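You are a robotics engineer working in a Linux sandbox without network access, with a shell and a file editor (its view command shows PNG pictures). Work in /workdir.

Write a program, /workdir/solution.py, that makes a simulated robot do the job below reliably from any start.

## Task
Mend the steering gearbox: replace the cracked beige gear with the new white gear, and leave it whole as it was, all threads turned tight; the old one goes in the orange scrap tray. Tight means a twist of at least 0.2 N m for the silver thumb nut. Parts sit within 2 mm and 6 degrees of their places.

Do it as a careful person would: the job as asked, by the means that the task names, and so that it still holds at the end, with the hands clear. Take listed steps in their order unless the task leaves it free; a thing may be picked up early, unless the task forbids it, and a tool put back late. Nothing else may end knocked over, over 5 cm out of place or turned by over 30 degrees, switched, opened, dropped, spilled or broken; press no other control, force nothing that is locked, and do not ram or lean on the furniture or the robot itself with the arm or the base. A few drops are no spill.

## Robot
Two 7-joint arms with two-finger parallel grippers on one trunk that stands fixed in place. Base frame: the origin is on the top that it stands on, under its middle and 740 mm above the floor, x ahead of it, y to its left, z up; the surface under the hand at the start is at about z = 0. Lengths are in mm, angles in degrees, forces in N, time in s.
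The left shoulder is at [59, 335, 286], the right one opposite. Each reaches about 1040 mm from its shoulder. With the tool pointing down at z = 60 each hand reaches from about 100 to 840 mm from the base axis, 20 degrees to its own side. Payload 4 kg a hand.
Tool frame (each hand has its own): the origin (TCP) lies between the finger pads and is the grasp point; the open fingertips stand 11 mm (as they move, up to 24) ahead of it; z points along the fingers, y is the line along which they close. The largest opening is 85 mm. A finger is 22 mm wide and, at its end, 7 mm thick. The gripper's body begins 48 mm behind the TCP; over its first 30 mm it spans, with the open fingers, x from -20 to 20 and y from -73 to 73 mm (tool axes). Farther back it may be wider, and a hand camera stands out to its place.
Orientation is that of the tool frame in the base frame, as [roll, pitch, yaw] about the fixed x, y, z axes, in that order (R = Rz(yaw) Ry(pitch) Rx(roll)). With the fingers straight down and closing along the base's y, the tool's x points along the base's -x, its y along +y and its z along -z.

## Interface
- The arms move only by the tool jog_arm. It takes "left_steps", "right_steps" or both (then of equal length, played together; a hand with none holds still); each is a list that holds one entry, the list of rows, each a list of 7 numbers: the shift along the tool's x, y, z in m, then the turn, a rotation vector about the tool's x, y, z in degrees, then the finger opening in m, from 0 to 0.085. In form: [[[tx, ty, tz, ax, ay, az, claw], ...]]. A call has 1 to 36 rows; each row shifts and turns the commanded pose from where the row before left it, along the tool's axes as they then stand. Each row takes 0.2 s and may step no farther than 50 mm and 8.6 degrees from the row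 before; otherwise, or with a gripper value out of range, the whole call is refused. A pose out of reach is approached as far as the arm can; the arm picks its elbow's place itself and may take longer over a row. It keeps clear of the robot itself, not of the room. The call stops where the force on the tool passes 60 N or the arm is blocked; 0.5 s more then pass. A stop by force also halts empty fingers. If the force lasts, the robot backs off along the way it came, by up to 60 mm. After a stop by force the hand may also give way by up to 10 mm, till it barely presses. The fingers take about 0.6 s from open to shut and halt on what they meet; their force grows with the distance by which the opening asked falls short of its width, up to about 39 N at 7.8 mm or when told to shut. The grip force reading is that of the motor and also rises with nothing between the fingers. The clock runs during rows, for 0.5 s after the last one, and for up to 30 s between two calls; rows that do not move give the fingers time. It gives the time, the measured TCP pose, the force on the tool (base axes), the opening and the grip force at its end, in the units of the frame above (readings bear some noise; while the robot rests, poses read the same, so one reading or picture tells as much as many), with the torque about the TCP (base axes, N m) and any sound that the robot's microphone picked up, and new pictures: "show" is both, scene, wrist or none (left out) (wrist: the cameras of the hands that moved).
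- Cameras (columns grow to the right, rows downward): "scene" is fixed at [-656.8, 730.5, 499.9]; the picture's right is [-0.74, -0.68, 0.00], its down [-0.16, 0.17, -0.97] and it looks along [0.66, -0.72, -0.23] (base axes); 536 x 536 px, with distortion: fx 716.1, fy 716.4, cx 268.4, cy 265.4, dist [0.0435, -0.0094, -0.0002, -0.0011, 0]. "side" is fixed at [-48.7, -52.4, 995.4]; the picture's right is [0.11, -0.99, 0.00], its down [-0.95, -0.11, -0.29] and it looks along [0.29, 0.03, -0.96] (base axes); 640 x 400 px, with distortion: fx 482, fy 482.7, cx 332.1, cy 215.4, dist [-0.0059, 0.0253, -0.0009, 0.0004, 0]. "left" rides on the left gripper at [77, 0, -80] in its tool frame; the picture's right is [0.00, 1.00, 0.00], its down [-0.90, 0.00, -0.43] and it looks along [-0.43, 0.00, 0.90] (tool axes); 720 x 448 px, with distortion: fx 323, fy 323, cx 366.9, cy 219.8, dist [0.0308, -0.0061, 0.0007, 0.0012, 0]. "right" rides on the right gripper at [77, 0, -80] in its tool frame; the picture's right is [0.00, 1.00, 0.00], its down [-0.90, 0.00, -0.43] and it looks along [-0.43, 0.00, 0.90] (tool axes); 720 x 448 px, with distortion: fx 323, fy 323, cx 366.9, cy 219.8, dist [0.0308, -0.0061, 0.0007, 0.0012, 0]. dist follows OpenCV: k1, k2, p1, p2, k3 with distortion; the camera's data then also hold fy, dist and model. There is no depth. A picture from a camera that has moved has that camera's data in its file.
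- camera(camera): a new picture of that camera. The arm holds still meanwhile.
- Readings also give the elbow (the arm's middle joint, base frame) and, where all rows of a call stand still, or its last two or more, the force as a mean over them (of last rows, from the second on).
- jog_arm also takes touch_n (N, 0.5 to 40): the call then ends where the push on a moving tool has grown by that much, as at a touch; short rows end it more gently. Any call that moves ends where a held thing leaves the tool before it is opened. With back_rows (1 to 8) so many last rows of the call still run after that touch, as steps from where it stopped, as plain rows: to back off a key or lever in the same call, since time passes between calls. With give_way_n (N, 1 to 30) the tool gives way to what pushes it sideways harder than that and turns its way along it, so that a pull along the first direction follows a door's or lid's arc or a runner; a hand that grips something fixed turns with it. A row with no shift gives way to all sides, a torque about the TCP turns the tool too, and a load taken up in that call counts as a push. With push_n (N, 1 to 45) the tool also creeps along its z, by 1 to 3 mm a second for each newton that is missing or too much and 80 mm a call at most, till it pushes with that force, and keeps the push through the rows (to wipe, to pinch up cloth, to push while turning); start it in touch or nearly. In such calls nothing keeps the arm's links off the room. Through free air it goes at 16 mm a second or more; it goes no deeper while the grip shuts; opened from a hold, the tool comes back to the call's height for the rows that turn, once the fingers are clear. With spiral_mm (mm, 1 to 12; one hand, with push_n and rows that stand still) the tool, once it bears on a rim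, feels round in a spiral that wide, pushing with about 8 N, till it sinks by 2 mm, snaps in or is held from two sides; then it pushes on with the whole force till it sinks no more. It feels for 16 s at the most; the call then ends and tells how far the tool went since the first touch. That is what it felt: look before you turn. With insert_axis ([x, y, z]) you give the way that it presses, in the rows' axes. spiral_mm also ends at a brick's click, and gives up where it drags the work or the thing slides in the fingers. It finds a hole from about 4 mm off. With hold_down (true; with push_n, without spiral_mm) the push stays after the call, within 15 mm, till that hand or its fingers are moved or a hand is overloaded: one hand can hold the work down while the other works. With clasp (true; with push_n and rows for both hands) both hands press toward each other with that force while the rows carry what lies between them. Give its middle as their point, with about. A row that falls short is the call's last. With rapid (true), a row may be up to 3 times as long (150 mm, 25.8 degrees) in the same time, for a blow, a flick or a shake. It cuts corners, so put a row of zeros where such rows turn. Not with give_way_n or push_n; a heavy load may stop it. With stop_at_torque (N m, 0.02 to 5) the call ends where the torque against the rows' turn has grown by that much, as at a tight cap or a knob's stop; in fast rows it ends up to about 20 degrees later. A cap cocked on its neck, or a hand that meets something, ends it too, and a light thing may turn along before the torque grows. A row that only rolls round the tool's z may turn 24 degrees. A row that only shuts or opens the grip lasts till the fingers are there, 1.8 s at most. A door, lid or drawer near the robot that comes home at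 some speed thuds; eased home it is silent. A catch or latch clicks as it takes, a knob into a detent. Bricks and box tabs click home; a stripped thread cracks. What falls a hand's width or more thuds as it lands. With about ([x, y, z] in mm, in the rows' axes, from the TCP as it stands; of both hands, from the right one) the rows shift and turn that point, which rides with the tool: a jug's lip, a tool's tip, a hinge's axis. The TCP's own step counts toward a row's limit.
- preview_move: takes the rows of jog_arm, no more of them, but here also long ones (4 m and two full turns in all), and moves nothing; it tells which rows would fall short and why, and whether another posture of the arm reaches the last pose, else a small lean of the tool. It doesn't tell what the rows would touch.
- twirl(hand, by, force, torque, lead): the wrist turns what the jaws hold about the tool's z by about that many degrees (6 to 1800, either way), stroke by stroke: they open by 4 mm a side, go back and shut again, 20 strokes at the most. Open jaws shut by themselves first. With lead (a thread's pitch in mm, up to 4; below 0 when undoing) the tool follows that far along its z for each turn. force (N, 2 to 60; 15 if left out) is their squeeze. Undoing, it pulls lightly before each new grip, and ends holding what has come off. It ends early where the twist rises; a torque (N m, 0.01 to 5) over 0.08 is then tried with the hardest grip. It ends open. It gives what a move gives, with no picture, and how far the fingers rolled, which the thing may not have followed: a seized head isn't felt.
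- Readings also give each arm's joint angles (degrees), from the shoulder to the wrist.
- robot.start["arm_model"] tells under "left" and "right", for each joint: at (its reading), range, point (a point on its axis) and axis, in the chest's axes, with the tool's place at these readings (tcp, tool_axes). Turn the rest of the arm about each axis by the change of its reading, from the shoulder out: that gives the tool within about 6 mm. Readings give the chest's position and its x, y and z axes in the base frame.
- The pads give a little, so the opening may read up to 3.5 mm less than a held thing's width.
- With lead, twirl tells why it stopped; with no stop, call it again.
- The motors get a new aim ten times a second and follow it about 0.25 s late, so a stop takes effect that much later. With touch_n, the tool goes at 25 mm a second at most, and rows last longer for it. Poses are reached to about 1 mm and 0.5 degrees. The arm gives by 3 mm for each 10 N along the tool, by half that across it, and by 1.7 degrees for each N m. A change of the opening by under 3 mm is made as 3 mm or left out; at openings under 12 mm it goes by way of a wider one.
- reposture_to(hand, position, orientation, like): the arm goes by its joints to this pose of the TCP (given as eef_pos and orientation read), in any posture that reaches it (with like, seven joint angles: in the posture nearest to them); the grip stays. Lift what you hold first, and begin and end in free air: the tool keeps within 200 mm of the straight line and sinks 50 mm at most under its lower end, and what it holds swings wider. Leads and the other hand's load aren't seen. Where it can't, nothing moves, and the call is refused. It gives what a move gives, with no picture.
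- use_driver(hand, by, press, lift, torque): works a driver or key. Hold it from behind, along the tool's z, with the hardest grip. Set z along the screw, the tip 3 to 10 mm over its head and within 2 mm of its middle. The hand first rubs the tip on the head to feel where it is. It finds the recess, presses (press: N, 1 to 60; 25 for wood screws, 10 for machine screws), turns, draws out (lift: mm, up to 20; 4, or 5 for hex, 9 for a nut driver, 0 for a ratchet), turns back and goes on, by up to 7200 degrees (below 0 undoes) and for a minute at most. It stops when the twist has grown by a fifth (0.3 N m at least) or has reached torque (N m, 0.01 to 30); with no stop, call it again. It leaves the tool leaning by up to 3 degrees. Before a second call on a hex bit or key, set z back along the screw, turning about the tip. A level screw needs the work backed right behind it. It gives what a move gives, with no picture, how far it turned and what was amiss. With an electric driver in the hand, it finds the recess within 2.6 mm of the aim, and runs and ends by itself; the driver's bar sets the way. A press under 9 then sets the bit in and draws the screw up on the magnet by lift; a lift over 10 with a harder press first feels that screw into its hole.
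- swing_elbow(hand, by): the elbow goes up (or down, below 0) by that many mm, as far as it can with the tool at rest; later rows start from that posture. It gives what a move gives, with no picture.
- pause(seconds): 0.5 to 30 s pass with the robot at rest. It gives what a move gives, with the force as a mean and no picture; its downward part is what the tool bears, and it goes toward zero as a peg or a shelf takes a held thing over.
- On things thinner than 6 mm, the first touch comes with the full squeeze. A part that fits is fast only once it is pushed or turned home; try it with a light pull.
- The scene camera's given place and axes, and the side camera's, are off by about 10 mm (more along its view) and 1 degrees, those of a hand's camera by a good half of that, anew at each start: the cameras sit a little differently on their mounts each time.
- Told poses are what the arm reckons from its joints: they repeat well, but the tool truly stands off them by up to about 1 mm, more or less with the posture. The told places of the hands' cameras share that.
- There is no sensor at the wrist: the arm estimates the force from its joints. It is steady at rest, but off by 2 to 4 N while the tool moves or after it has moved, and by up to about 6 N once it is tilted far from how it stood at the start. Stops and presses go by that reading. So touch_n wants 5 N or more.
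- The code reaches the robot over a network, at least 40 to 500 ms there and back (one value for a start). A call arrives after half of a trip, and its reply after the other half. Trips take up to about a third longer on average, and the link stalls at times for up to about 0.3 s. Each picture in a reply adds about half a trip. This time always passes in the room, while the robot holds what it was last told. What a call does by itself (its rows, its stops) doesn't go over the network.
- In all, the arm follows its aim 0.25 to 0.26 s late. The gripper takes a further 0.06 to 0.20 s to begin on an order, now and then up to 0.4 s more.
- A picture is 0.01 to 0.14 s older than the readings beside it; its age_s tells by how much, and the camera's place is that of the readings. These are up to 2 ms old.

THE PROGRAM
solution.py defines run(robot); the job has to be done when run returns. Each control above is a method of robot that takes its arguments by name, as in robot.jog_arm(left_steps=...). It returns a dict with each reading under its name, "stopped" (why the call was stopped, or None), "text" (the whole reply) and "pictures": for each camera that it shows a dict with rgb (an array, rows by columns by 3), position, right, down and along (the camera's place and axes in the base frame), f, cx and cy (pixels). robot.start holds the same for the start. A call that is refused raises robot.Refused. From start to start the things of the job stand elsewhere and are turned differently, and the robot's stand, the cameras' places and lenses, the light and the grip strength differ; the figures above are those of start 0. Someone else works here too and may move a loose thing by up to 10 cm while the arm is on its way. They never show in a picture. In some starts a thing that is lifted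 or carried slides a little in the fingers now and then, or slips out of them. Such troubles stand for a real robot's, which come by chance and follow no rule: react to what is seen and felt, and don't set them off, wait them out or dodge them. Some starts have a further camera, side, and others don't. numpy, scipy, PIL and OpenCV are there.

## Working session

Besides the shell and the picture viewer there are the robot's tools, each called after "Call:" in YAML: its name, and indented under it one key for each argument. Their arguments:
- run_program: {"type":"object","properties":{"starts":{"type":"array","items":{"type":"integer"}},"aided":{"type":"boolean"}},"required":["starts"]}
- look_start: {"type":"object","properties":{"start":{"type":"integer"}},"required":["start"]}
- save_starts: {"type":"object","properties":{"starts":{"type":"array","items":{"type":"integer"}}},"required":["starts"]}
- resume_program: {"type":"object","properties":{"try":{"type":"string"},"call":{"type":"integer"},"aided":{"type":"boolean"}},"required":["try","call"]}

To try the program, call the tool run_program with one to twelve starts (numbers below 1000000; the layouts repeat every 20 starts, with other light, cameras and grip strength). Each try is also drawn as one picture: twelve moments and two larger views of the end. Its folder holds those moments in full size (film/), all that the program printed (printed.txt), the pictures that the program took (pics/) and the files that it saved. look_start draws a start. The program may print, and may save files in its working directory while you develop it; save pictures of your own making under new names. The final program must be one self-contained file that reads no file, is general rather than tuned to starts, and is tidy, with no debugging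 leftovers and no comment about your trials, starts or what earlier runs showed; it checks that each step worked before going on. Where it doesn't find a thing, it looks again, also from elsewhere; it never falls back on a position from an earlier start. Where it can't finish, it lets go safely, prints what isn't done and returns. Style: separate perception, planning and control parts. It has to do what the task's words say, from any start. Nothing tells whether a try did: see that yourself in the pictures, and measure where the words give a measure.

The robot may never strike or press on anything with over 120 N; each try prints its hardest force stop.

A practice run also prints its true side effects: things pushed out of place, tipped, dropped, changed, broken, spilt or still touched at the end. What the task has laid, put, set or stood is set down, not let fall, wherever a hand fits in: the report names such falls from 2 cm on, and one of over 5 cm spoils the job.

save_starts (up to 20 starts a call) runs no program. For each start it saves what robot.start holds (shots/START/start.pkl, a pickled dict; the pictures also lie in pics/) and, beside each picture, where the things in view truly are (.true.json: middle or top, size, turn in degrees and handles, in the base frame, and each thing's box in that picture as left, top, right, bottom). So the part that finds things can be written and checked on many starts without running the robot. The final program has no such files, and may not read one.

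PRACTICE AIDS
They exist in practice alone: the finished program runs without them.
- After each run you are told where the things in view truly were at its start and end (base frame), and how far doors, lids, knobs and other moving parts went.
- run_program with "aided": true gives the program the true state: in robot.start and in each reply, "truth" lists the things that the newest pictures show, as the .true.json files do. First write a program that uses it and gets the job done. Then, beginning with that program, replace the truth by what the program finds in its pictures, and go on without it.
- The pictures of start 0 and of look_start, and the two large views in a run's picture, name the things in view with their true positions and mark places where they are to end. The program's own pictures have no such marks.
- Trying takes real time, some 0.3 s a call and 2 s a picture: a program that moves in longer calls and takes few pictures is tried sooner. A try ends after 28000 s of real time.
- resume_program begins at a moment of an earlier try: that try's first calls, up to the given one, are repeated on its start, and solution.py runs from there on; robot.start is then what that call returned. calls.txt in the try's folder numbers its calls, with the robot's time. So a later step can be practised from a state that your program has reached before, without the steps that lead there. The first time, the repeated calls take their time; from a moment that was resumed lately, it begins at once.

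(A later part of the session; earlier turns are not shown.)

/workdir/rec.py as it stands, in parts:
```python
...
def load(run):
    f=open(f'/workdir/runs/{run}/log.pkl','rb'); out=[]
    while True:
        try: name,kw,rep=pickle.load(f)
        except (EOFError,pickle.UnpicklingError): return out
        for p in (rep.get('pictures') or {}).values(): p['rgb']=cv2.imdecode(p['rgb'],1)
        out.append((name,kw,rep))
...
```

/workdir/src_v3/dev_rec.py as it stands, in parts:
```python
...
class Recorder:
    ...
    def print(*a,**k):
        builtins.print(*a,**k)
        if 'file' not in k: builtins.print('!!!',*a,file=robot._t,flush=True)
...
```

```bash
cd /workdir && cat src/p1b_tumbled.py; cat src/dev_rec.py src/dev_drop.py src/dev_resume.py; cat tr.sh; ls; ls runs 2>/dev/null | tail
```

```text
# ======================================================================================
# Perception of a plate that has fallen and lies at any angle
# ======================================================================================

SEARCH_RADIUS, SEARCH_TOP = 240.0, 200.0
COARSE, MEDIUM, FINE = 2.5, 1.3, 0.6    # blurs, in pixels
PLAINLY_SEEN = 0.14


class Edges:
    """The edges in a picture, by colour more than by brightness, less those of the
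    gearbox's base and deck."""

    def __init__(self, view, gearbox):
        self.view = view
        image = 100 * np.log(cv2.GaussianBlur(view.rgb, (0, 0), 0.8) + 25)
        grey = image.mean(-1, keepdims=True)
        self.image = 2.5 * (image - grey) + 0.6 * grey
        dx, dy = (cv2.Sobel(self.image, cv2.CV_32F, *order) / 8 for order in ((1, 0), (0, 1)))
        edges = ((dx + 1j * dy) ** 2).sum(-1)
        strength = np.sqrt(np.abs(edges)) + 1e-3
        known = np.zeros(edges.shape, np.uint8)
        for half, *heights in FRAME[1:]:
            for height in heights:
                corners = np.array([gearbox.point(FRAME_MIDDLE + np.multiply(half, signs), height)
                                    for signs in ((1, 1), (1, -1), (-1, -1), (-1, 1))])
                sides = view.project(np.linspace(corners, np.roll(corners, 1, 0), 8, axis=1))
                cv2.polylines(known, list(np.rint(sides).astype(np.int32)), False, 1, 3)
        edges *= (1 - known) / (strength * (strength + 2))
        field = np.dstack([edges.real, edges.imag]).astype(np.float32)
        self.fields = {blur: cv2.GaussianBlur(field, (0, 0), blur) - cv2.GaussianBlur(field, (0, 0), 7)
                       for blur in (COARSE, MEDIUM, FINE)}

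    def support(self, points, tangents, blur):
        """For a table of points on lines: how much better edges follow the lines there than
        round about, and how long a piece of them looks."""
        pixels = self.view.project(points)
        x, y = np.moveaxis(self.view.project(points + tangents) - pixels, -1, 0)
        field = cv2.remap(self.fields[blur], pixels.astype(np.float32), None, cv2.INTER_LINEAR)
        length = np.hypot(x, y) + 1e-6
        return (field[..., 0] * (y * y - x * x) - field[..., 1] * 2 * x * y) / length ** 2, length

    def segments(self, near):
        """Rays to the two ends of each long, straight edge near a point."""
        brightness = self.image.mean(-1)
        layers = 1.5 * brightness - 300, 128 + 2 * (self.image[..., 1] - brightness)
        found = (cv2.createLineSegmentDetector().detect(np.clip(layer, 0, 255).astype(np.uint8))[0]
                 for layer in layers)
        size, middle = self.view.pixel_size(near), self.view.project(near)
        rays = [[self.view.point_at(end, 0) - self.view.camera()[0] for end in ends]
                for lines in found if lines is not None for ends in lines.reshape(-1, 2, 2)
                if np.hypot(*(ends[0] - ends[1])) * size > 25
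                and np.hypot(*(ends - middle).T).max() * size < 1.2 * SEARCH_RADIUS]
        return np.reshape(rays, (-1, 2, 3))


def lines_in_space(edges, near, longest):
    """The ends of lines that two pictures may show in common."""
    def cuts(rays, eye, other_rays, other_eye):
        normals = np.cross(other_rays[:, 0], other_rays[:, 1])
        shares = normals @ (other_eye - eye) / (rays @ normals.T + 1e-9)
        return eye + rays[:, None] * np.swapaxes(shares, 1, 2)[..., None]

    lines = []
    for one, other in itertools.combinations([(e.segments(near), e.view.camera()[0]) for e in edges], 2):
        ends = cuts(*one, *other).reshape(-1, 2, 3)
        other_ends = np.swapaxes(cuts(*other, *one), 0, 1).reshape(-1, 2, 3)
        along = ends[:, 1] - ends[:, 0]
        length = np.linalg.norm(along, axis=-1)
        shares = np.einsum("nek,nk->ne", other_ends - ends[:, :1], along) / length[:, None] ** 2
        overlap = np.ptp(np.clip(shares, 0, 1), axis=1) * length
        inside = ((ends[..., 2] > -5) & (ends[..., 2] < SEARCH_TOP)
                  & (np.linalg.norm((ends - near)[..., :2], axis=-1) < SEARCH_RADIUS))
        lines.append(ends[(overlap > 20) & (length < longest) & inside.all(1)])
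    return np.vstack(lines)


def plate_rim(kind, step):
    """Points (u, v) on a plate's outline and holes, the ways out of it there, and which
    of them are on the outline."""
    points, ways = [], []
    for a, b, radius in kind.outline:
        along = np.subtract(b, a)
        spine = np.linspace(a, b, 1 + int(np.hypot(*along) / step))[1:-1]
        fan = np.linspace(-90, 90, 1 + int(np.pi * radius / step))
        for middles, angles in ((spine, 90), (spine, -90), (b, fan), (a, fan + 180)):
            middles, out = np.broadcast_arrays(middles, turned((1, 0), bearing(along) + angles))
            outer = kind.distance(middles + radius * out) > -0.1
            points += list((middles + radius * out)[outer])
            ways += list(out[outer])
    on_outline = len(points)
    for middle, (radius,) in kind.marks:
        out = turned((1, 0), np.linspace(0, 360, 1 + int(2 * np.pi * radius / step), endpoint=False))
        points += list(middle + radius * out)
        ways += list(-out)
    return np.array(points), np.array(ways), np.arange(len(points)) < on_outline


class PlateSearch:
    """Fits a plate's outline to pictures from several sides, outside of the known solids."""

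    def __init__(self, views, kind, near, gearbox, distance):
        self.edges, self.kind, self.near = [Edges(view, gearbox) for view in views], kind, near
        self.cell, self.corner = 4.0, np.append(near[:2] - SEARCH_RADIUS, 0)
        spans = [corner + np.arange(0, size, self.cell) for corner, size in
                 zip(self.corner, (2 * SEARCH_RADIUS, 2 * SEARCH_RADIUS, SEARCH_TOP))]
        self.field = distance(grid(*spans)).reshape([len(span) for span in spans])

    def room(self, points):
        cells = np.moveaxis((points - self.corner) / self.cell, -1, 0)
        return ndimage.map_coordinates(self.field, cells, order=1, mode="nearest")

    def scores(self, feet, axes, blur):
        """How well places fit. Edges on the known solids count for nothing, and so does a
        place in those solids or under the mat; a picture that sees it edge on counts little."""
        uv, ways, on_outline = plate_rim(self.kind, 4 + 2 * blur)
        telling = np.where(on_outline & (np.abs(ways[:, 1]) > 0.999), 0.5, 1)
        flat, up = np.swapaxes(axes[..., :2], 1, 2), axes[:, None, :, 2]
        middles = feet[:, None] + uv @ flat + up * self.kind.height / 2
        room = self.room(middles)
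        sunk = np.maximum(0, 1 - blur - np.minimum(room, middles[..., 2]).min(-1))
        scores = -0.04 * sunk
        some = sunk < 5
        middles, ways, up, counts = middles[some], ways @ flat[some], up[some], np.clip(room[some] / 5, 0, 1)
        total, weight = 0.0, 1.5
        for edges in self.edges if some.any() else ():
            sight = edges.view.camera()[0] - middles
            facing = (sight * up).sum(-1) / np.linalg.norm(sight, axis=-1)
            wall_shows = on_outline & ((sight * ways).sum(-1) > 0)
            side = np.where((facing > 0) != wall_shows, 0.5, -0.5) * self.kind.height
            support, length = edges.support(middles + up * side[..., None], np.cross(up, ways), blur)
            share = np.minimum(1, 2.5 * np.abs(facing.mean(-1)))
            total, weight = total + share * np.average(support * counts, -1, length * telling), weight + share
        scores[some] += total / weight
        return scores

    def lines(self, longest):
        """The plainest straight edges in space that are not those of the known solids."""
        lines = lines_in_space(self.edges, self.near, longest)
        lines = lines[np.median(self.room(np.linspace(lines[:, 0], lines[:, 1], 5)), axis=0) > 2.5][:30000]
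        along = lines[:, 1] - lines[:, 0]
        length = np.linalg.norm(along, axis=-1)
        along /= length[:, None]
        points = np.linspace(lines[:, 0], lines[:, 1], 12, axis=1)
        support = sum(edges.support(points, along[:, None], MEDIUM)[0].mean(-1) for edges in self.edges if len(lines))
        chosen = []
        for i in np.argsort(-support * np.minimum(length, 100) ** 0.5):
            apart = np.cross(lines[i] - lines[chosen, :1], along[chosen, None])
            if (np.linalg.norm(apart, axis=-1).max(-1) > 3).all():
                chosen.append(i)
            if len(chosen) == 60:
                break
        return lines[chosen]

    def guesses(self):
        """Places that have a side of the plate's stem along a line, as (score, foot, axes)."""
        start, end, radius = self.kind.outline[0]
        for a, b in self.lines(end[0] - start[0] + 10):
            length = np.linalg.norm(b - a)
            slack = max(0, end[0] - start[0] - length) / 2
            sign, roll, shift, height = grid((1, -1), np.arange(0, 360, 20), np.arange(-slack, slack + 8, 8),
                                             (0, self.kind.height)).T
            u, level = np.outer(sign, b - a) / length, np.cross(b - a, (0.01, 0.02, 1))
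            v = Rotation.from_rotvec(u * roll[:, None], degrees=True).apply(level / np.linalg.norm(level))
            axes = np.stack([u, v, np.cross(u, v)], -1)
            feet = (a + b) / 2 - shift[:, None] * u - radius * v - height[:, None] * axes[..., 2]
            scores = self.scores(feet, axes, COARSE)
            yield from ((scores[i], feet[i], axes[i]) for i in np.argsort(-scores)[:2])

    def slid(self, foot, axes, blur):
        """The best places with the stem on the same line, for each way round."""
        shift, roll = grid(np.arange(-60, 61, 3), np.arange(-24, 25, 8)).T
        middle = foot + axes[:, 2] * self.kind.height / 2
        for signs in ((1, 1, 1), (-1, -1, 1)):
            tried = axes * signs @ Rotation.from_euler("x", roll[:, None], degrees=True).as_matrix()
            feet = middle + shift[:, None] * axes[:, 0] - tried[..., 2] * self.kind.height / 2
            scores = self.scores(feet, tried, blur)
            yield scores.max(), feet[scores.argmax()], tried[scores.argmax()]

    def best_of(self, fits, count):
        """The best fits, less those that repeat a better one."""
        kept = []
        for score, foot, axes in sorted(fits, key=lambda fit: -fit[0]):
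            studs = np.array([Place(foot, 0, axes).point(stud, self.kind.height / 2) for stud in STUDS])
            if all(np.linalg.norm(studs[:, None] - other, axis=-1).min(1).max() > 6 for other, _, _ in kept):
                kept.append((studs, foot, axes))
            if len(kept) == count:
                break
        return [(foot, axes) for _, foot, axes in kept]

    def refined(self, foot, axes, blur, random):
        for spread in np.geomspace(1.6, 0.5, 6) * blur:
            steps = random.normal(0, spread, (120, 6)) * (random.random((120, 6)) < 0.5)
            steps[0] = 0
            feet = foot + steps[:, :3] @ axes.T
            tried = axes @ Rotation.from_rotvec(steps[:, 3:] / (30, 70, 70)).as_matrix()
            scores = self.scores(feet, tried, blur)
            foot, axes = feet[scores.argmax()], tried[scores.argmax()]
        return scores.max(), foot, axes


def locate_plate(views, kind, near, gearbox, distance):
    """The likeliest place of a plate near a point, as (score, place); distance tells how far
    points are from the known solids."""
    if len(views) < 3:
        return 0.0, None
    search, random = PlateSearch(views, kind, near, gearbox, distance), np.random.default_rng(0)
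    fits = [search.refined(*fit, COARSE, random) for fit in search.best_of(search.guesses(), 24)]
    fits += [slid for fit in search.best_of(fits, 12) for slid in search.slid(*fit, MEDIUM)]
    for count, blur in ((12, MEDIUM), (4, FINE)):
        fits = [search.refined(*fit, blur, random) for fit in search.best_of(fits, count)]
    if not fits:
        return 0.0, None
    score, foot, axes = max(fits, key=lambda fit: fit[0])
    place = Place(foot, bearing(axes[:, 0]), axes)
    heights = [place.point(uv, kind.height / 2)[2] for uv, _ in kind.marks]
    if max(heights) < kind.height / 2 + 3:
        place = Place(place.point(MIDDLE, kind.height / 2) * (1, 1, 0), place.yaw)
    return score, place


# ---- development only: records every call -------------------------------------------
import pickle as _pickle, time as _time, traceback as _traceback
class Recorder:
    def __init__(s, robot):
        s._r=robot; s.Refused=robot.Refused; s.start=robot.start; s._f=open('log.pkl','wb'); s._n=0; s._truth=[]; s._t=open('trace.txt','w')
        s._save('start',{},robot.start)
    def _save(s,name,kw,rep):
        rep=dict(rep)
        if rep.get('truth'): s._truth=list({t['name']:t for t in s._truth+rep['truth']}.values())
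        if rep.get('pictures'):
            rep['pictures']={c:{**p,'rgb':cv2.imencode('.png',p['rgb'])[1]} for c,p in rep['pictures'].items()}
        _pickle.dump((name,kw,rep),s._f); s._f.flush()
        if name=='jog_arm':
            h='left' if 'left_steps' in kw else 'right'; l=rep; o=l[h+'_orientation']
            opt={k:v for k,v in kw.items() if not k.endswith('steps')}
            print(f"#{s._n} {l['t']:.0f} {h[0]} n{len(kw[h+'_steps'][0])} {opt or ''} p{l[h+'_eef_pos']} o{[round(o[0]%360-180,1),o[1],o[2]]} F{l[h+'_ft_force']} Tz{l[h+'_wrist_torque'][2]} w{l[h+'_gripper_width']} q{np.round(l[h+'_joint angles']).astype(int).tolist()} {(l['stopped'] or '')[:110]} {l.get('sound') or ''}".replace(', ',','),file=s._t,flush=True)
        elif name!='pause': print(f"#{s._n} {name} {kw} {rep.get('stopped') or ''}",file=s._t,flush=True)
    def note(s,*a): print('   ',*a,file=s._t,flush=True)
    def __getattr__(s,name):
        def f(**kw):
            rep=getattr(s._r,name)(**kw); s._n+=1; s._save(name,kw,rep); return rep
        return f
_run=run
def run(robot):
    robot=Recorder(robot)
    global print
    import builtins
    def print(*a,**k):
        builtins.print(*a,**k)
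        if 'file' not in k: builtins.print('!!!',*a,file=robot._t,flush=True)
    try: _run(robot)
    except Exception: print(_traceback.format_exc()[-900:])


# ---- development only: drops the bridge on purpose, to practise the recovery ----
import os as _os
DROPS=3
def drop_cycle(self, n, rng):
    b=self.bridge; note=self.link.robot.note
    def drop():
        pose=self.seat_pose(b); pose=backed_off(pose,LOW_HOVER+rng.choice([0,0,15]))
        self.travel(self.hand,pose)
        for _ in range(100):
            way=rng.uniform(0,360); d=rng.uniform(5,120); turn=rng.uniform(-.5,.5)*d
            step=np.array([*turned((1,0),way),0,turn/d,0,0]); path=np.array([pose+step*s for s in (d/2,d,d+40)])
            if reach_margin(self.hand,path).min()>0 and self.planner.clearance(self.hand,path,self.hold.balls).min()>12: break
        a=self.arm; rows=[a.row_to(p) for p in stepped([pose,path[1]],25,7.5)]; a.opening=40; rows+=[a.row_to(p) for p in stepped(path[1:],25,7.5)]
        self.held=None; self.lose(b,self.hold.place_at(path[2]).foot)
        note('DROP',n,round(way),round(d),round(turn)); a.play(rows)
    drop()
def _steps(self,old=Mechanic.steps):
    rng=np.random.default_rng(int(abs(np.sum(self.link.robot.start['left_eef_pos']))*10+SEED))
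    for st in old(self):
        yield st
        if st[0]=='take off the bridge':
            for n in range(DROPS):
                yield f'drop {n}',lambda n=n:self.bridge.lost or drop_cycle(self,n,rng),()
                yield f'recover {n}',self.remove,(self.bridge,)
SEED=0
Mechanic.steps=_steps
_st=Mechanic.sight_tumbled
def _sight_tumbled(self,part,near):
    vr=self.views_round; got=[]
    self.views_round=lambda *a:got.extend(vr(*a)) or got
    try: r=_st(self,part,near)
    finally: del self.views_round
    tr=[t for t in self.link.robot._truth if 'bridge' in t['name']]
    self.link.robot.note('truth',[(t['centre'],t['yaw'],t['tilt']) for t in tr])
    _pickle.dump(dict(views=[(dict(v.picture,rgb=cv2.imencode('.png',v.picture['rgb'])[1]),v.mount.error,v.given_place) for v in got],near=near,gearbox=(self.gearbox[self.hand].foot,self.gearbox[self.hand].yaw),
        truth=self.link.robot._truth,others=[(t.name,t.place.foot,t.place.yaw) for t in self.things if t.place and t is not part]),open(f'case{self.link.robot._n}.pkl','wb'))
    if tr and got and (not r or np.linalg.norm(part.place.point(MIDDLE,4)-tr[0]['centre'])>6):
        S=PlateSearch(got,BRIDGE,near,self.gearbox[self.hand],lambda q:self.planner.distance(q,(part.name,'tray','unknown',*HANDS))); b=tr[0]; t=np.radians(b['tilt']); A=[]
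        for az in np.radians(np.arange(0,360,6)):
            n=np.array([np.sin(t)*np.cos(az),np.sin(t)*np.sin(az),np.cos(t)]); h=np.append(turned((1,0),b['yaw']),0)
            if abs(n[2])<0.03: us=[h*np.cos(e)+np.array([0,0,np.sin(e)]) for e in np.radians(np.arange(-80,81,6))] if abs(n@h)<0.08 else []
            else: us=[h-np.array([0,0,(h@n)/n[2]])]
            for u in us:
                u=u-n*(u@n); u=-u/np.linalg.norm(u); A.append(np.stack([u,np.cross(n,u),n],-1))
        A=np.array(A); F=np.array(b['centre'])-4*A[:,:,2]; s=S.scores(F,A,2.5); rng=np.random.default_rng(0); fits=[(s[i],F[i],A[i]) for i in np.argsort(-s)[:4]]
        for blur in (2.5,1.3,.6): fits=[S.refined(f,a,blur,rng) for _,f,a in fits]
        s,f,a=max(fits,key=lambda x:x[0]); self.link.robot.note('FINDER MISSED; true score',round(s,2))
        if 3<b['tilt']<177 or b['centre'][2]>7: self.put(part,Place(f,bearing(a[:,0]),a)); r=True
        elif r: self.put(part,Place(np.array(b['centre'])*(1,1,0),b['yaw']+180))
    return r
Mechanic.sight_tumbled=_sight_tumbled


def _run(robot):
    d=_pickle.load(open('/workdir/state.pkl','rb')); m=Mechanic(robot)
    for h,(e,o) in d['mounts'].items(): m.cameras[h].mount.error=e; m.cameras[h].offsets=o
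    m.gearbox={h:Place(*p) for h,p in d['gearbox'].items()}; m.hand=d['hand']; box=m.gearbox[m.hand]
    m.overviews=[View(p,m.cameras[h].mount,p['position']-g) for p,h,g in d['views']]
    for t in m.things:
        p,t.seated,t.hand,t.rise=d['things'][t.name]; m.put(t,p and Place(*p))
    m.planner.solids['gearbox']=gearbox_solids(box,False); m.map_unknown(); m.rests={h:rest_pose(h,box.foot) for h in HANDS}
    for h in HANDS: m.planner.solids[h]=m.arms[h].solids()
    m.arm.opening=0; pose=m.arm.pose; pose[4:]=0; seat=m.bridge.seat(box); seat.foot[2]=pose[2]-24.8
    m.bridge.kind=replace(BRIDGE,grip_turns=(180*round((pose[3]-box.yaw)/180),))
    m.held,m.hold=m.bridge,Hold.of(m.bridge.kind,seat,pose,44)
    m.planner.solids['rail']=rail_solids(box.foot[0]+BENCH_DEPTH)
    for p in back_lookouts(box):
        m.travel(m.hand,p); m.overviews.append(m.look())
    m.map_unknown()
    for st in m.steps():
        if st[0].split()[0] in('drop','recover'):
            if not m.persist(*st): print('FAILED',st[0]); break
#!/bin/sh
# tr.sh RUN PATTERN before after [max]
grep -v "camera {" runs/$1/trace.txt | sed 's/ q\[[-0-9,]*\]//; s/Tz[-0-9.]* //; s/stopped in row/STOP/; s/the force on the tool changed.*/touch/; s/; the commanded.*//' | grep -m${5:-1} -B$3 -A$4 -- "$2" | cut -c1-165
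build.sh
c0.npy
core.py
devlib.py
e1.py
e2.py
e3.py
e4.py
e5.py
e6.py
e7.py
fake.py
fk.py
g1.py
g2.py
g3.py
g4.py
mk.sh
mont.py
pics
rec.py
runs
shots
solution.py
src
src_v1
src_v2
src_v3
start0
state.pkl
summ.py
tr.sh
v
vis0.py
017_start28
017_start29
017_start32
017_start34
017_start35
017_start36
017_start37
017_start38
017_start39
017_start41
```

```bash
cd /workdir && cat runs/017_start39/printed.txt | head -30; grep -v "camera {" runs/017_start39/trace.txt | grep -n -m1 "shut to" ; grep -v "camera {" runs/017_start39/trace.txt | grep -m1 -B22 -A14 "shut to" | cut -c1-220
```

```text
Trying to drop 1: the fingers shut to 0.0 mm, not 28.1
Backing off: the right hand falls short
Trying to drop 1: the right hand falls short
Trying to drop 1: the right hand falls short
Trying to drop 1: the right hand falls short
Trying to drop 1: the right hand falls short
Trying to drop 1: the right hand falls short
Trying to move the hands clear: the right hand falls short
Trying to move the hands clear: the right hand falls short
Trying to move the hands clear: the right hand falls short
Trying to move the hands clear: the right hand falls short
Trying to move the hands clear: the right hand falls short
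Trying to move the hands clear: the right hand falls short
Not done: drop 1; recover 1; drop 2; recover 2; take off the red gear; take off the blue gear; put the cracked gear in the tray; fit the new gear; fit the blue gear; fit the red gear; fit the bridge; screw nut 3 tight; screw nut 2 tight; screw nut 1 tight
273:!!! Trying to drop 1: the fingers shut to 0.0 mm, not 28.1
#273 684 l n1  p[317.1,436.3,99.8] o[-0.1,-0.1,94.0] F[-2.1,-0.3,-0.9] Tz-0.09 w27.9 q[6,20,36,135,-22,31,-46]  
    in hand bridge 0.68 [-0.32  0.53] 0.3
#275 688 l n10  p[333.3,307.1,100.6] o[-0.1,-0.1,29.9] F[-2.5,1.4,-1.1] Tz0.04 w27.9 q[18,18,16,135,-10,28,-23]  
#276 689 l n4  p[332.6,307.4,36.9] o[-0.1,0.0,30.0] F[-1.6,1.0,0.6] Tz0.03 w27.9 q[10,29,8,139,-18,13,-16]  
#277 691 l n6 {'touch_n': 7.0} p[333.4,307.5,25.1] o[-0.2,-0.1,30.0] F[-1.4,-0.8,1.9] Tz0.06 w27.9 q[9,32,6,139,-19,10,-15] stopped in row 6 (left hand): the force on the tool changed by as much as was asked; the command
#278 693 l n1  p[333.5,307.6,25.1] o[-0.2,-0.1,30.0] F[0.2,0.7,3.1] Tz0.06 w44.0 q[9,32,6,139,-19,10,-15]  
#279 694 l n4  p[333.3,307.9,100.4] o[-0.2,-0.1,30.0] F[-1.4,0.9,0.6] Tz-0.1 w44.0 q[18,18,17,135,-11,28,-22]  
#281 704 l n36  p[296.1,663.3,335.6] o[0.2,0.2,60.6] F[-2.2,-0.2,0.2] Tz-0.14 w44.0 q[-24,15,41,86,-10,82,5]  
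#282 708 l n12  p[-95.5,718.1,337.5] o[0.1,0.1,112.0] F[-0.3,2.3,0.1] Tz-0.01 w44.0 q[-70,21,60,85,-18,85,19]  
#283 709 r n1  p[-97.1,-719.7,335.1] o[0.2,0.0,-111.9] F[1.7,-1.8,-2.0] Tz0.06 w44.0 q[-63,30,82,85,-30,90,31]  
#284 717 r n36  p[259.5,0.3,334.9] o[-0.4,-0.1,40.3] F[1.9,-0.3,-1.5] Tz0.12 w44.0 q[102,14,56,91,-11,81,-5]  
#285 721 r n12  p[334.0,306.7,97.9] o[0.0,0.3,30.2] F[-0.4,0.4,-1.9] Tz-0.02 w44.0 q[77,68,43,34,-40,86,-24]  
    pick bridge [332.9 307.5  24.8  30.1   0.    0. ] 0.0 28 [ 0.  -0.6  0.  -0.1  0.   0. ]
#287 723 r n2  p[333.6,306.8,35.6] o[0.0,-0.1,29.8] F[-1.2,-0.2,-0.3] Tz0.18 w44.0 q[78,72,44,39,-42,79,-22]  
#288 724 r n1  p[333.2,306.6,35.2] o[0.0,-0.1,29.8] F[-1.1,-0.8,-0.6] Tz0.2 w44.0 q[79,72,44,40,-42,78,-22]  
#289 725 r n3 {'touch_n': 7.0} p[332.5,307.5,28.0] o[0.2,-0.1,30.4] F[-1.4,-3.1,5.5] Tz0.06 w44.4 q[79,72,44,40,-42,78,-21]  
#290 726 r n1  p[332.1,308.3,27.6] o[0.2,-0.1,30.1] F[-1.9,-3.7,6.4] Tz0.05 w44.4 q[79,73,44,40,-42,78,-22]  
#291 727 r n1  p[332.3,308.1,27.5] o[0.4,-0.1,30.2] F[-2.4,-3.0,7.9] Tz0.04 w44.9 q[79,72,44,40,-43,77,-21]  
#292 728 r n1  p[332.0,308.8,27.4] o[0.3,0.3,30.0] F[-2.8,-1.2,9.1] Tz0.08 w44.9 q[78,73,43,39,-42,78,-22]  
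#293 729 r n1  p[332.4,308.1,27.5] o[0.3,0.1,30.2] F[-3.8,-3.1,10.8] Tz0.29 w44.9 q[78,73,43,40,-42,78,-21]  
#294 730 r n1  p[332.5,307.9,27.4] o[0.5,0.0,30.2] F[-4.4,-2.7,13.2] Tz0.23 w44.9 q[78,72,43,40,-42,77,-21]  
#295 732 r n1  p[334.4,307.9,30.1] o[-0.3,-0.5,30.0] F[0.8,-1.1,14.5] Tz0.03 w0.0 q[79,72,44,39,-42,78,-22]  
!!! Trying to drop 1: the fingers shut to 0.0 mm, not 28.1
#296 734 r n1  p[334.3,307.8,30.5] o[-0.2,-0.4,30.0] F[-0.7,0.6,-1.0] Tz0.01 w20.0 q[79,72,44,40,-42,78,-22]  
#297 736 r n3  p[334.0,304.1,66.7] o[-1.0,-0.1,29.5] F[-1.4,0.6,-3.3] Tz0.1 w20.0 q[78,70,44,37,-40,82,-24]  
!!! Backing off: the right hand falls short
#298 737 r n3  p[334.2,304.6,117.3] o[-1.0,-0.1,29.5] F[-0.9,-1.8,-1.5] Tz0.04 w20.0 q[77,68,44,32,-39,88,-26]  
#299 738 r n1  p[334.1,304.8,116.5] o[-1.0,-0.1,29.6] F[-0.9,-1.7,-0.4] Tz0.07 w44.0 q[77,68,44,32,-39,88,-26]  
#300 742 r n7  p[333.5,302.7,229.0] o[-0.8,-0.4,29.6] F[1.0,-0.5,-2.8] Tz-0.03 w44.0 q[68,69,41,1,-40,110,-37]  
!!! Trying to drop 1: the right hand falls short
#301 744 r n4  p[333.0,302.1,237.6] o[-0.3,-0.5,29.6] F[-0.5,-0.6,-4.0] Tz0.06 w44.0 q[68,68,43,2,-42,110,-36]  
!!! Trying to drop 1: the right hand falls short
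#302 745 r n4  p[332.4,300.9,244.8] o[-0.4,-0.9,29.6] F[1.1,-3.3,-3.2] Tz0.1 w44.0 q[68,67,43,2,-41,111,-36]  
!!! Trying to drop 1: the right hand falls short
#303 747 r n4  p[332.0,299.5,251.1] o[-0.3,-1.0,29.6] F[1.4,0.4,-3.7] Tz-0.01 w44.0 q[68,67,43,1,-41,111,-37]  
!!! Trying to drop 1: the right hand falls short
#304 749 r n4  p[331.1,298.2,257.7] o[-0.1,-1.2,29.6] F[0.2,-0.1,-2.7] Tz0.01 w44.0 q[68,66,44,2,-42,111,-36]  
```

```bash
cd /workdir && cat runs/017_start28/printed.txt | head -30; grep -v "camera {" runs/017_start28/trace.txt | grep -m1 -B12 -A8 "blue gear: the" | cut -c1-220; cat /tmp/t/ed.py /tmp/t/replay.py; cat rec.py
```

```text
Trying to drop 2: the right hand stopped in row 3 (right hand): the held thing left the tool; the commanded pose is now the measured one
Trying to take off the blue gear: the right hand stopped in row 6 (right hand): the held thing left the tool; the commanded pose is now the measured one
Trying to take off the blue gear: the blue gear is not to be seen
Trying to take off the blue gear: the blue gear is not to be seen
Trying to take off the blue gear: the blue gear is not to be seen
Trying to take off the blue gear: the blue gear is not to be seen
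Trying to take off the blue gear: the blue gear is not to be seen
Not done: take off the blue gear; put the cracked gear in the tray; fit the new gear; fit the blue gear; fit the red gear; fit the bridge; screw nut 3 tight; screw nut 2 tight; screw nut 1 tight
#457 878 r n4  p[219.8,320.8,115.9] o[0.0,-0.1,75.2] F[0.8,2.8,1.4] Tz-0.04 w29.5 q[67,63,-30,43,27,79,-12]  
#459 880 r n1  p[219.6,320.5,116.1] o[0.0,0.0,75.2] F[0.5,2.1,1.1] Tz0.0 w37.6 q[67,63,-30,43,27,79,-12]  
#460 882 r n2  p[219.8,320.4,160.9] o[0.1,0.2,75.1] F[1.3,1.2,-0.8] Tz-0.03 w37.6 q[68,61,-30,37,26,86,-10]  
#461 886 r n16  p[148.7,134.1,160.6] o[0.1,0.3,81.7] F[1.0,3.6,-0.3] Tz-0.03 w37.6 q[55,36,-38,93,25,60,-19]  
#462 887 r n1  p[149.0,134.6,145.3] o[0.2,0.1,81.6] F[0.1,0.4,1.4] Tz0.1 w37.6 q[56,37,-37,94,26,57,-19]  
    seated blue gear Place(foot=array([149.36407694, 133.67492966,  66.        ]), yaw=np.float64(-23.91440139549104), tumbled=None) Place(foot=array([149.36407694, 133.67492966,  66.        ]), yaw=np.float64(90.0437219
#464 888 r n1  p[150.0,133.5,144.6] o[-0.1,-0.4,82.6] F[0.5,2.4,0.7] Tz0.06 w37.6 q[56,37,-37,95,26,57,-19]  
#465 889 r n1  p[149.6,133.5,113.2] o[0.1,0.0,82.6] F[-0.2,1.5,1.0] Tz-0.04 w37.6 q[57,40,-35,96,28,53,-20]  
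#466 890 r n4 {'touch_n': 7.0} p[148.9,133.4,99.8] o[0.2,-0.1,82.6] F[1.6,2.4,1.1] Tz0.08 w37.6 q[57,41,-34,97,28,51,-21]  
#467 891 r n1  p[149.8,133.7,99.6] o[-0.1,0.1,82.2] F[-0.2,2.1,0.8] Tz-0.08 w37.6 q[58,41,-34,97,29,51,-22]  
#468 893 r n1  p[148.7,133.7,99.5] o[-0.1,0.1,82.2] F[-0.8,2.3,1.4] Tz-0.09 w25.6 q[58,41,-34,97,29,51,-22]  
#469 894 r n7  p[148.8,133.8,131.9] o[-0.2,0.1,82.2] F[0.6,1.7,1.7] Tz-0.24 w0.0 q[57,38,-36,95,26,55,-20] stopped in row 6 (right hand): the held thing left the tool; the commanded pose is now the measured one 
!!! Trying to take off the blue gear: the right hand stopped in row 6 (right hand): the held thing left the tool; the commanded pose is now the measured one
#470 896 r n1  p[148.8,133.8,132.0] o[-0.2,0.1,82.2] F[0.5,1.7,1.7] Tz-0.25 w20.0 q[57,38,-36,95,26,55,-20]  
#471 897 r n3  p[148.3,133.8,181.9] o[-0.2,0.0,82.2] F[-0.3,0.0,1.1] Tz-0.15 w20.0 q[55,34,-38,91,23,62,-17]  
#472 898 r n1  p[149.3,134.4,190.6] o[-0.2,0.1,82.2] F[-1.6,-0.7,-0.5] Tz-0.08 w20.0 q[55,34,-38,90,23,64,-17]  
#474 902 r n14  p[115.5,133.9,260.8] o[0.0,-0.3,-177.5] F[-0.5,2.5,-0.9] Tz-0.25 w20.0 q[46,39,-66,84,35,81,69]  
#476 908 r n28  p[148.5,133.2,191.0] o[-0.2,0.0,-17.9] F[-1.3,2.1,2.6] Tz0.07 w20.0 q[70,29,-13,91,7,61,-103]  
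#478 917 r n36  p[227.3,-704.5,332.4] o[0.2,0.3,-76.6] F[0.8,2.3,-0.4] Tz0.04 w20.0 q[-40,15,34,86,-9,82,-1]  
#479 919 r n8  p[-23.9,-742.3,332.6] o[0.3,0.3,-101.1] F[0.4,0.9,1.3] Tz0.05 w20.0 q[-69,18,46,85,-13,83,14]  
#480 924 l n19  p[431.2,480.5,380.5] o[0.2,0.2,-0.2] F[-0.2,-0.7,0.1] Tz-0.05 w85.1 q[-20,12,3,80,0,89,23]  
class F:
    def __init__(s,p): s.p='/workdir/src/'+p; s.s=open(s.p).read()
    def sub(s,a,b,new):
        assert s.s.count(a)==1,(s.s.count(a),a)
        i=s.s.index(a); j=s.s.index(b,i); s.s=s.s[:i]+new+s.s[j:]
    def rep(s,a,b,n=1):
        assert s.s.count(a)==n,(s.s.count(a),a)
        s.s=s.s.replace(a,b)
    def save(s): open(s.p,'w').write(s.s)
"""replays a recorded run through the present program as long as its calls agree"""
import sys; sys.path.insert(0,'/workdir')
import rec, numpy as np
class Done(Exception): pass
class Refused(Exception): pass
class Replay:
    Refused=Refused
    def __init__(s,run,upto=None):
        s.L=rec.load(run); s.start=s.L[0][2]; s.n=0; s.upto=upto or len(s.L)-1
    def note(s,*a): pass
    def __getattr__(s,name):
        def f(**kw):
            if s.n>=s.upto: raise Done
            s.n+=1; nm,k,rep=s.L[s.n]
            assert nm==name,(s.n,nm,name)
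            return rep
        return f
def state(run,upto=None,mod=None):
    """the Mechanic of the run's own program, after that many calls"""
    import importlib.util
    spec=importlib.util.spec_from_file_location('sol',f'/workdir/runs/{run}/solution.py'); M=importlib.util.module_from_spec(spec); sys.modules['sol']=M; spec.loader.exec_module(M)
    r=Replay(run,upto); got=[]; init=M.Mechanic.__init__
    def cap(self,rb): got.append(self); init(self,rb)
    M.Mechanic.__init__=cap; r._truth=[]; r._n=0
    import os; os.makedirs('/tmp/t/junk',exist_ok=True); cwd=os.getcwd(); os.chdir('/tmp/t/junk')
    try: M._run(r)
    except Done: pass
    finally: os.chdir(cwd)
    return M,got[0],r
import pickle,cv2,numpy as np
def load(run):
    f=open(f'/workdir/runs/{run}/log.pkl','rb'); out=[]
    while True:
        try: name,kw,rep=pickle.load(f)
        except (EOFError,pickle.UnpicklingError): return out
        for p in (rep.get('pictures') or {}).values(): p['rgb']=cv2.imdecode(p['rgb'],1)
        out.append((name,kw,rep))
def shots(run):
    """(call number, camera, picture, state, truth)"""
    out=[]; st=None
    for n,(name,kw,rep) in enumerate(load(run)):
        if 'left_eef_pos' in rep: st=rep
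        for c,p in (rep.get('pictures') or {}).items(): out.append((n,c,p,st,rep.get('truth')))
    return out
if __name__=='__main__':
    import sys; from mont import mont
    S=[s for s in shots(sys.argv[1]) if s[0]>0]
    if len(sys.argv)>4: S=[s for s in S if s[0] in map(int,sys.argv[4:])]
    mont([s[2]['rgb'][...,::-1].copy() for s in S],int(sys.argv[2]),'/workdir/v/a.png',int(sys.argv[3]),[f'{s[0]} {s[1]}' for s in S])
```

```bash
cd /workdir && python3 rec.py 017_start39 2 720 280 286 && python3 - <<'E'
import rec
L=rec.load('017_start39')
for n in range(270,300):
    name,kw,rep=L[n]
    t=[(x['centre'],x['yaw'],x['tilt']) for x in (rep.get('truth') or []) if 'bridge' in x['name']]
    print(n,name,t, rep.get('right_elbow'))
E
```

```text
270 jog_arm [([319.0, 421.0, 4.0], -86.0, 0)] [149.1, -525.2, 647.8]
271 jog_arm [([319.0, 421.0, 4.0], -86.0, 0)] [149.1, -525.2, 647.8]
272 jog_arm [([319.0, 421.0, 44.0], -86.0, 0)] [149.1, -525.2, 647.8]
273 jog_arm [([318.0, 421.0, 79.0], -86.0, 0)] [149.1, -525.2, 647.8]
274 camera [([318.0, 421.0, 78.0], -86.0, 0)] None
275 jog_arm [([320.0, 299.0, 79.0], -150.0, 0)] [149.1, -525.2, 647.8]
276 jog_arm [([319.0, 300.0, 16.0], -150.0, 0)] [149.1, -525.2, 647.8]
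277 jog_arm [([320.0, 300.0, 4.0], -150.0, 0)] [149.1, -525.2, 647.8]
278 jog_arm [([320.0, 300.0, 4.0], -150.0, 0)] [149.1, -525.2, 647.8]
279 jog_arm [([320.0, 300.0, 4.0], -150.0, 0)] [149.1, -525.2, 647.8]
280 camera [([320.0, 300.0, 4.0], -150.0, 0)] None
281 jog_arm [([320.0, 300.0, 4.0], -150.0, 0)] [149.1, -525.2, 647.8]
282 jog_arm [([320.0, 300.0, 4.0], -150.0, 0)] [149.1, -525.2, 647.8]
283 jog_arm [([320.0, 300.0, 4.0], -150.0, 0)] [149.1, -525.2, 647.8]
284 jog_arm [([320.0, 300.0, 4.0], -150.0, 0)] [45.1, -225.0, 693.1]
285 jog_arm [([320.0, 300.0, 4.0], -150.0, 0)] [156.1, 51.0, 437.1]
286 camera [([320.0, 300.0, 4.0], -150.0, 0)] None
287 jog_arm [([264.0, 293.0, 6.0], -151.0, 1)] [146.9, 61.9, 411.0]
288 jog_arm [([257.0, 293.0, 4.0], -151.0, 0)] [146.0, 62.2, 411.1]
289 jog_arm [([257.0, 293.0, 4.0], -151.0, 0)] [146.0, 63.0, 409.0]
290 jog_arm [([257.0, 293.0, 4.0], -151.0, 0)] [147.0, 63.1, 408.2]
291 jog_arm [([257.0, 293.0, 4.0], -151.0, 0)] [147.0, 62.9, 408.9]
292 jog_arm [([257.0, 293.0, 4.0], -151.0, 0)] [149.0, 63.1, 406.0]
293 jog_arm [([257.0, 293.0, 4.0], -151.0, 0)] [147.9, 62.9, 407.9]
294 jog_arm [([257.0, 293.0, 4.0], -151.0, 0)] [147.9, 63.1, 409.0]
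295 jog_arm [([257.0, 293.0, 4.0], -151.0, 0)] [147.1, 62.9, 408.0]
296 jog_arm [([257.0, 293.0, 4.0], -151.0, 0)] [147.2, 63.0, 409.3]
297 jog_arm [([257.0, 293.0, 4.0], -151.0, 0)] [148.1, 57.0, 424.9]
298 jog_arm [([257.0, 293.0, 4.0], -151.0, 0)] [156.0, 49.1, 442.1]
299 jog_arm [([257.0, 293.0, 4.0], -151.0, 0)] [156.0, 49.1, 442.1]
```

View /workdir/v/a.png

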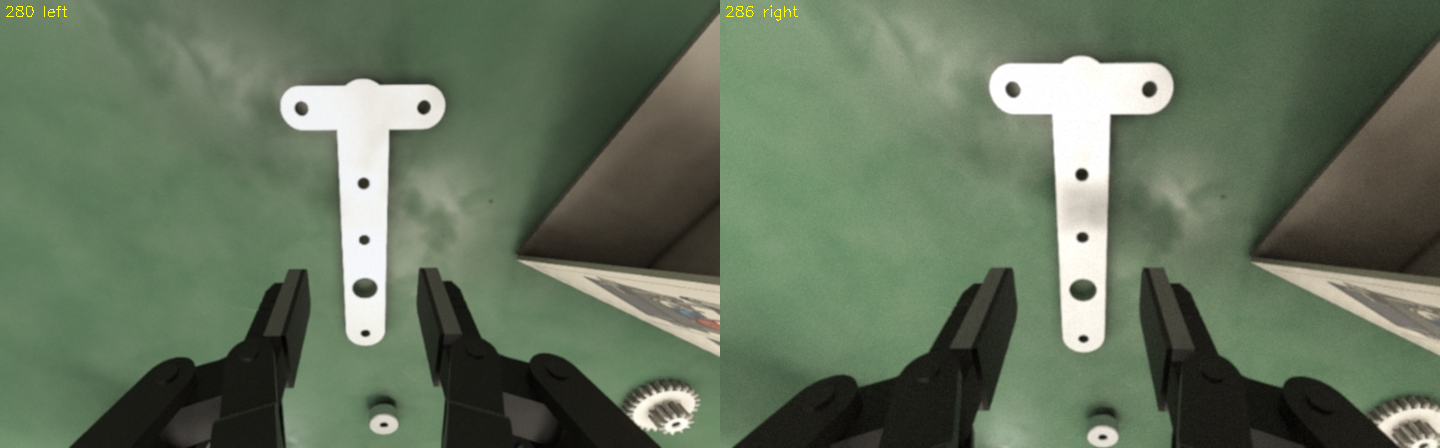

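```bash
cd /workdir && for r in $(ls runs); do if [ -f runs/$r/trace.txt ]; then awk -v r=$r '/DROP/{d=NR} /left the tool/ && /^#/{ if (NR-d>2 || !d) print r, prev, "=>", $0 } /^#/ && !/camera/ {prev=$1" "$5" "$6" "$7" "$8" "$9}' runs/$r/trace.txt | sed 's/ o\[[^]]*\]//g; s/F\[[^]]*\]//g; s/Tz[-0-9.]*//g; s/q\[[^]]*\]//g; s/: the held.*//' | cut -c1-170; fi; done
```

```text
008_start1 #457 p[288.6,548.6,145.2]   w28.1 => #458 1012 l n20  p[289.7,506.0,152.6]   w0.0  stopped in row 4 (left hand)
010_start2 #215 p[300.1,199.0,191.6]   w28.1 => #217 584 l n17  p[261.3,248.8,191.5]   w0.0  stopped in row 6 (left hand)
010_start9 #393 p[327.1,511.8,99.8]   w27.9 => #395 776 l n35  p[238.3,-0.6,191.6]   w0.0  stopped in row 34 (left hand)
017_start23 #601 p[319.7,-245.1,99.6]   w28.1 => #603 1127 r n14  p[166.0,139.7,160.2]   w0.0  stopped in row 14 (right hand)
017_start23 #645 p[320.3,-244.3,25.1]   w28.1 => #646 1210 r n7  p[320.1,-244.1,61.2]   w0.0  stopped in row 7 (right hand)
017_start23 #667 p[321.3,-246.0,24.9]   w28.1 => #668 1251 r n7  p[321.2,-245.6,65.3]   w0.0  stopped in row 7 (right hand)
017_start28 #420 p[285.3,-167.2,99.6]   w28.1 => #422 824 r n12  p[285.9,-95.7,114.4]   w0.0  stopped in row 3 (right hand)
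017_start28 #468 p[148.7,133.7,99.5]   w25.6 => #469 894 r n7  p[148.8,133.8,131.9]   w0.0  stopped in row 6 (right hand)
017_start32 #236 p[313.7,273.3,66.0]   w27.9 => #237 562 r n1  p[313.7,273.0,99.6]   w0.0  stopped in row 1 (right hand)
017_start35 #267 p[310.2,-570.5,65.0]   w28.1 => #268 605 r n1  p[310.2,-569.6,99.7]   w0.0  stopped in row 1 (right hand)
017_start35 #493 p[200.5,-0.5,141.8]   w28.1 => #494 951 r n8 {'touch_n': 7.0} p[201.5,-0.6,127.4]   w0.0  stopped in row 6 (right hand)
017_start35 #529 p[234.1,262.9,99.7]   w28.1 => #531 1020 r n14  p[226.7,109.1,161.7]   w0.0  stopped in row 11 (right hand)
017_start36 #143 p[232.1,61.6,178.9]   w24.5 => #145 362 r n10  p[265.2,233.2,160.4]   w0.0  stopped in row 8 (right hand)
017_start36 #229 p[395.1,-376.4,25.2]   w28.0 => #230 517 r n7  p[396.1,-376.8,65.1]   w0.0  stopped in row 7 (right hand)
017_start36 #255 p[393.3,-376.3,25.3]   w28.0 => #256 560 r n7  p[394.3,-376.5,64.3]   w0.0  stopped in row 7 (right hand)
017_start38 #501 p[286.9,-104.1,99.1]   w28.0 => #503 904 r n17  p[260.0,-4.3,161.3]   w0.0  stopped in row 5 (right hand)
```

```bash
cd /workdir && for r in $(ls runs); do if [ -f runs/$r/trace.txt ]; then n=$(grep -c "in hand" runs/$r/trace.txt); s=$(grep "in hand" runs/$r/trace.txt | python3 -c "
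import sys,re
o=[]
for l in sys.stdin:
    m=re.match(r'\s*in hand (.*) ([-0-9.]+) \[\s*([-0-9.]+)\s+([-0-9.]+)\s*\] ([-0-9.]+)',l)
    if m and (abs(float(m[3]))>1.6 or abs(float(m[4]))>1.6 or float(m[2])<0.3): o.append(f'{m[1]}:{m[2]}:{m[3]},{m[4]}')
print(' | '.join(o))"); [ $n -gt 0 ] && echo "$r $n $s"; fi; done | cut -c1-230 | tail -60
```

```text
008_start0 21 nut 1:0.73:-1.98,0.22
008_start1 15 nut 2:0.44:-2.3,0.15 | nut 3:0.54:-1.89,-0.12
008_start18 25 nut 2:0.47:-1.82,-0.05 | nut 3:0.58:-2.47,0.21 | nut 3:0.29:0.21,-0.06 | nut 1:0.72:-1.84,0.59 | nut 1:0.46:-1.81,-0.31
010_start10 21 
010_start11 21 red gear:0.29:-0.07,-0.03
010_start13 22 
010_start2 4 
010_start21 22 nut 3:0.33:-2.36,0.47
010_start3 7 
010_start4 21 nut 2:0.25:-1.79,0.36
010_start5 21 
010_start6 22 cracked gear:0.66:-1.7,-0.38
010_start7 21 nut 2:0.6:-1.64,0.4
010_start8 11 
010_start9 15 
015_start4 7 
016_start4 2 
017_start22 27 
017_start23 25 blue gear:0.57:2.22,0.31
017_start28 8 
017_start29 26 bridge:0.47:-2.03,-0.07
017_start32 25 new gear:0.61:-2.7,0.48 | red gear:0.28:0.01,-0.97
017_start34 25 
017_start35 28 nut 2:0.65:-2.15,-0.88 | red gear:0.31:3.72,-0.69
017_start36 24 nut 2:0.5:-2.4,-0.24 | nut 2:0.46:-2.65,-0.28
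017_start37 5 
017_start38 26 red gear:0.28:1.26,-0.14 | bridge:0.28:-0.23,0.11 | nut 3:0.34:-1.78,-0.1
017_start39 6 
017_start41 27 
```

```bash
mkdir -p /tmp/t && cd /workdir && cat > /tmp/t/slides.py <<'E'
import sys,pickle,numpy as np,glob,os
from scipy.spatial.transform import Rotation as R
def load(run):
    f=open(f'/workdir/runs/{run}/log.pkl','rb'); out=[]
    while True:
        try: name,kw,rep=pickle.load(f)
        except (EOFError,pickle.UnpicklingError): return out
        rep.pop('pictures',None); out.append((name,kw,rep))
for run in sys.argv[1:]:
    L=load(run); prev={}; ev=[]; lifts=0
    for n,(name,kw,rep) in enumerate(L):
        if name!='jog_arm': continue
        h='left' if 'left_steps' in kw else 'right'
        p=np.array(rep[h+'_eef_pos']); A=R.from_euler('xyz',rep[h+'_orientation'],degrees=True).as_matrix()
        shut=kw[h+'_steps'][0][-1][6]==0 and rep[h+'_gripper_width']>5
        now={}
        if shut:
            for t in rep.get('truth') or []:
                q=(np.array(t['centre'])-p)@A
                if np.linalg.norm(q)<45 and any(k in t['name'] for k in('gear','nut','bridge')) and 'gearbox' not in t['name']: now[t['name']]=(q,t['tilt'],t['centre'][2])
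        if now:
            k=min(now,key=lambda k:np.linalg.norm(now[k][0])); 
            if k in prev and np.abs(now[k][0]-prev[k][0]).max()>1.9 and not (kw.keys()-{h+'_steps'}): ev.append(f"#{n} {k} {np.round(now[k][0]-prev[k][0],1).tolist()} tilt{now[k][1]} z{now[k][2]:.0f}")
            now={k:now[k]}
        prev=now
    print(run,'; '.join(ev))
E
python3 /tmp/t/slides.py $(ls runs | grep -E "^(008|010|017)") | cut -c1-700
```

```text
Traceback (most recent call last):
  File "/tmp/t/slides.py", line 19, in <module>
    q=(np.array(t['centre'])-p)@A
                ~^^^^^^^^^^
KeyError: 'centre'
```

```bash
cd /workdir && sed -i "s/for t in rep.get('truth') or \[\]:/for t in [t for t in rep.get('truth') or [] if 'centre' in t]:/" /tmp/t/slides.py && python3 /tmp/t/slides.py $(ls runs | grep -E "^(008|010|017)") | cut -c1-700
```

```text
008_start0 
008_start1 #289 red output gear [0.6, -1.7, 2.4] tilt0 z91; #373 new white gear [-0.5, -2.2, -0.2] tilt1 z175; #408 blue middle gear [-0.4, 2.0, 0.4] tilt0 z173; #435 red output gear [-2.1, 1.2, 0.3] tilt0 z167
008_start18 
008_start3 
010_start10 
010_start11 
010_start13 
010_start2 
010_start21 #314 new white gear [-0.9, -0.0, -2.4] tilt1 z87; #433 silver thumb nut [0.4, -1.2, -2.9] tilt0 z192
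010_start3 
010_start4 
010_start5 
010_start6 
010_start7 
010_start8 
010_start9 
017_start22 
017_start23 #376 silver bridge plate [-0.4, 0.1, 2.0] tilt2 z77; #458 blue middle gear [0.4, -0.3, 3.0] tilt2 z113
017_start28 
017_start29 #320 silver bridge plate [3.0, 0.9, 4.3] tilt1 z108; #603 silver thumb nut [0.1, 2.0, 1.0] tilt0 z159
017_start32 
017_start34 
017_start35 #154 silver thumb nut [0.8, 0.4, -3.3] tilt1 z22; #357 blue middle gear [0.5, -0.2, 4.7] tilt5 z80; #396 new white gear [0.5, 0.3, -2.4] tilt0 z142; #442 red output gear [0.1, -1.1, 3.8] tilt1 z150
017_start36 #279 silver bridge plate [0.4, 0.1, 3.5] tilt1 z137; #550 silver thumb nut [0.2, -0.2, -2.4] tilt0 z24
017_start37 
017_start38 #483 silver bridge plate [2.3, -0.3, 3.5] tilt178 z154
017_start39 
017_start41 #419 cracked beige gear [0.7, -2.0, 0.7] tilt1 z346
```

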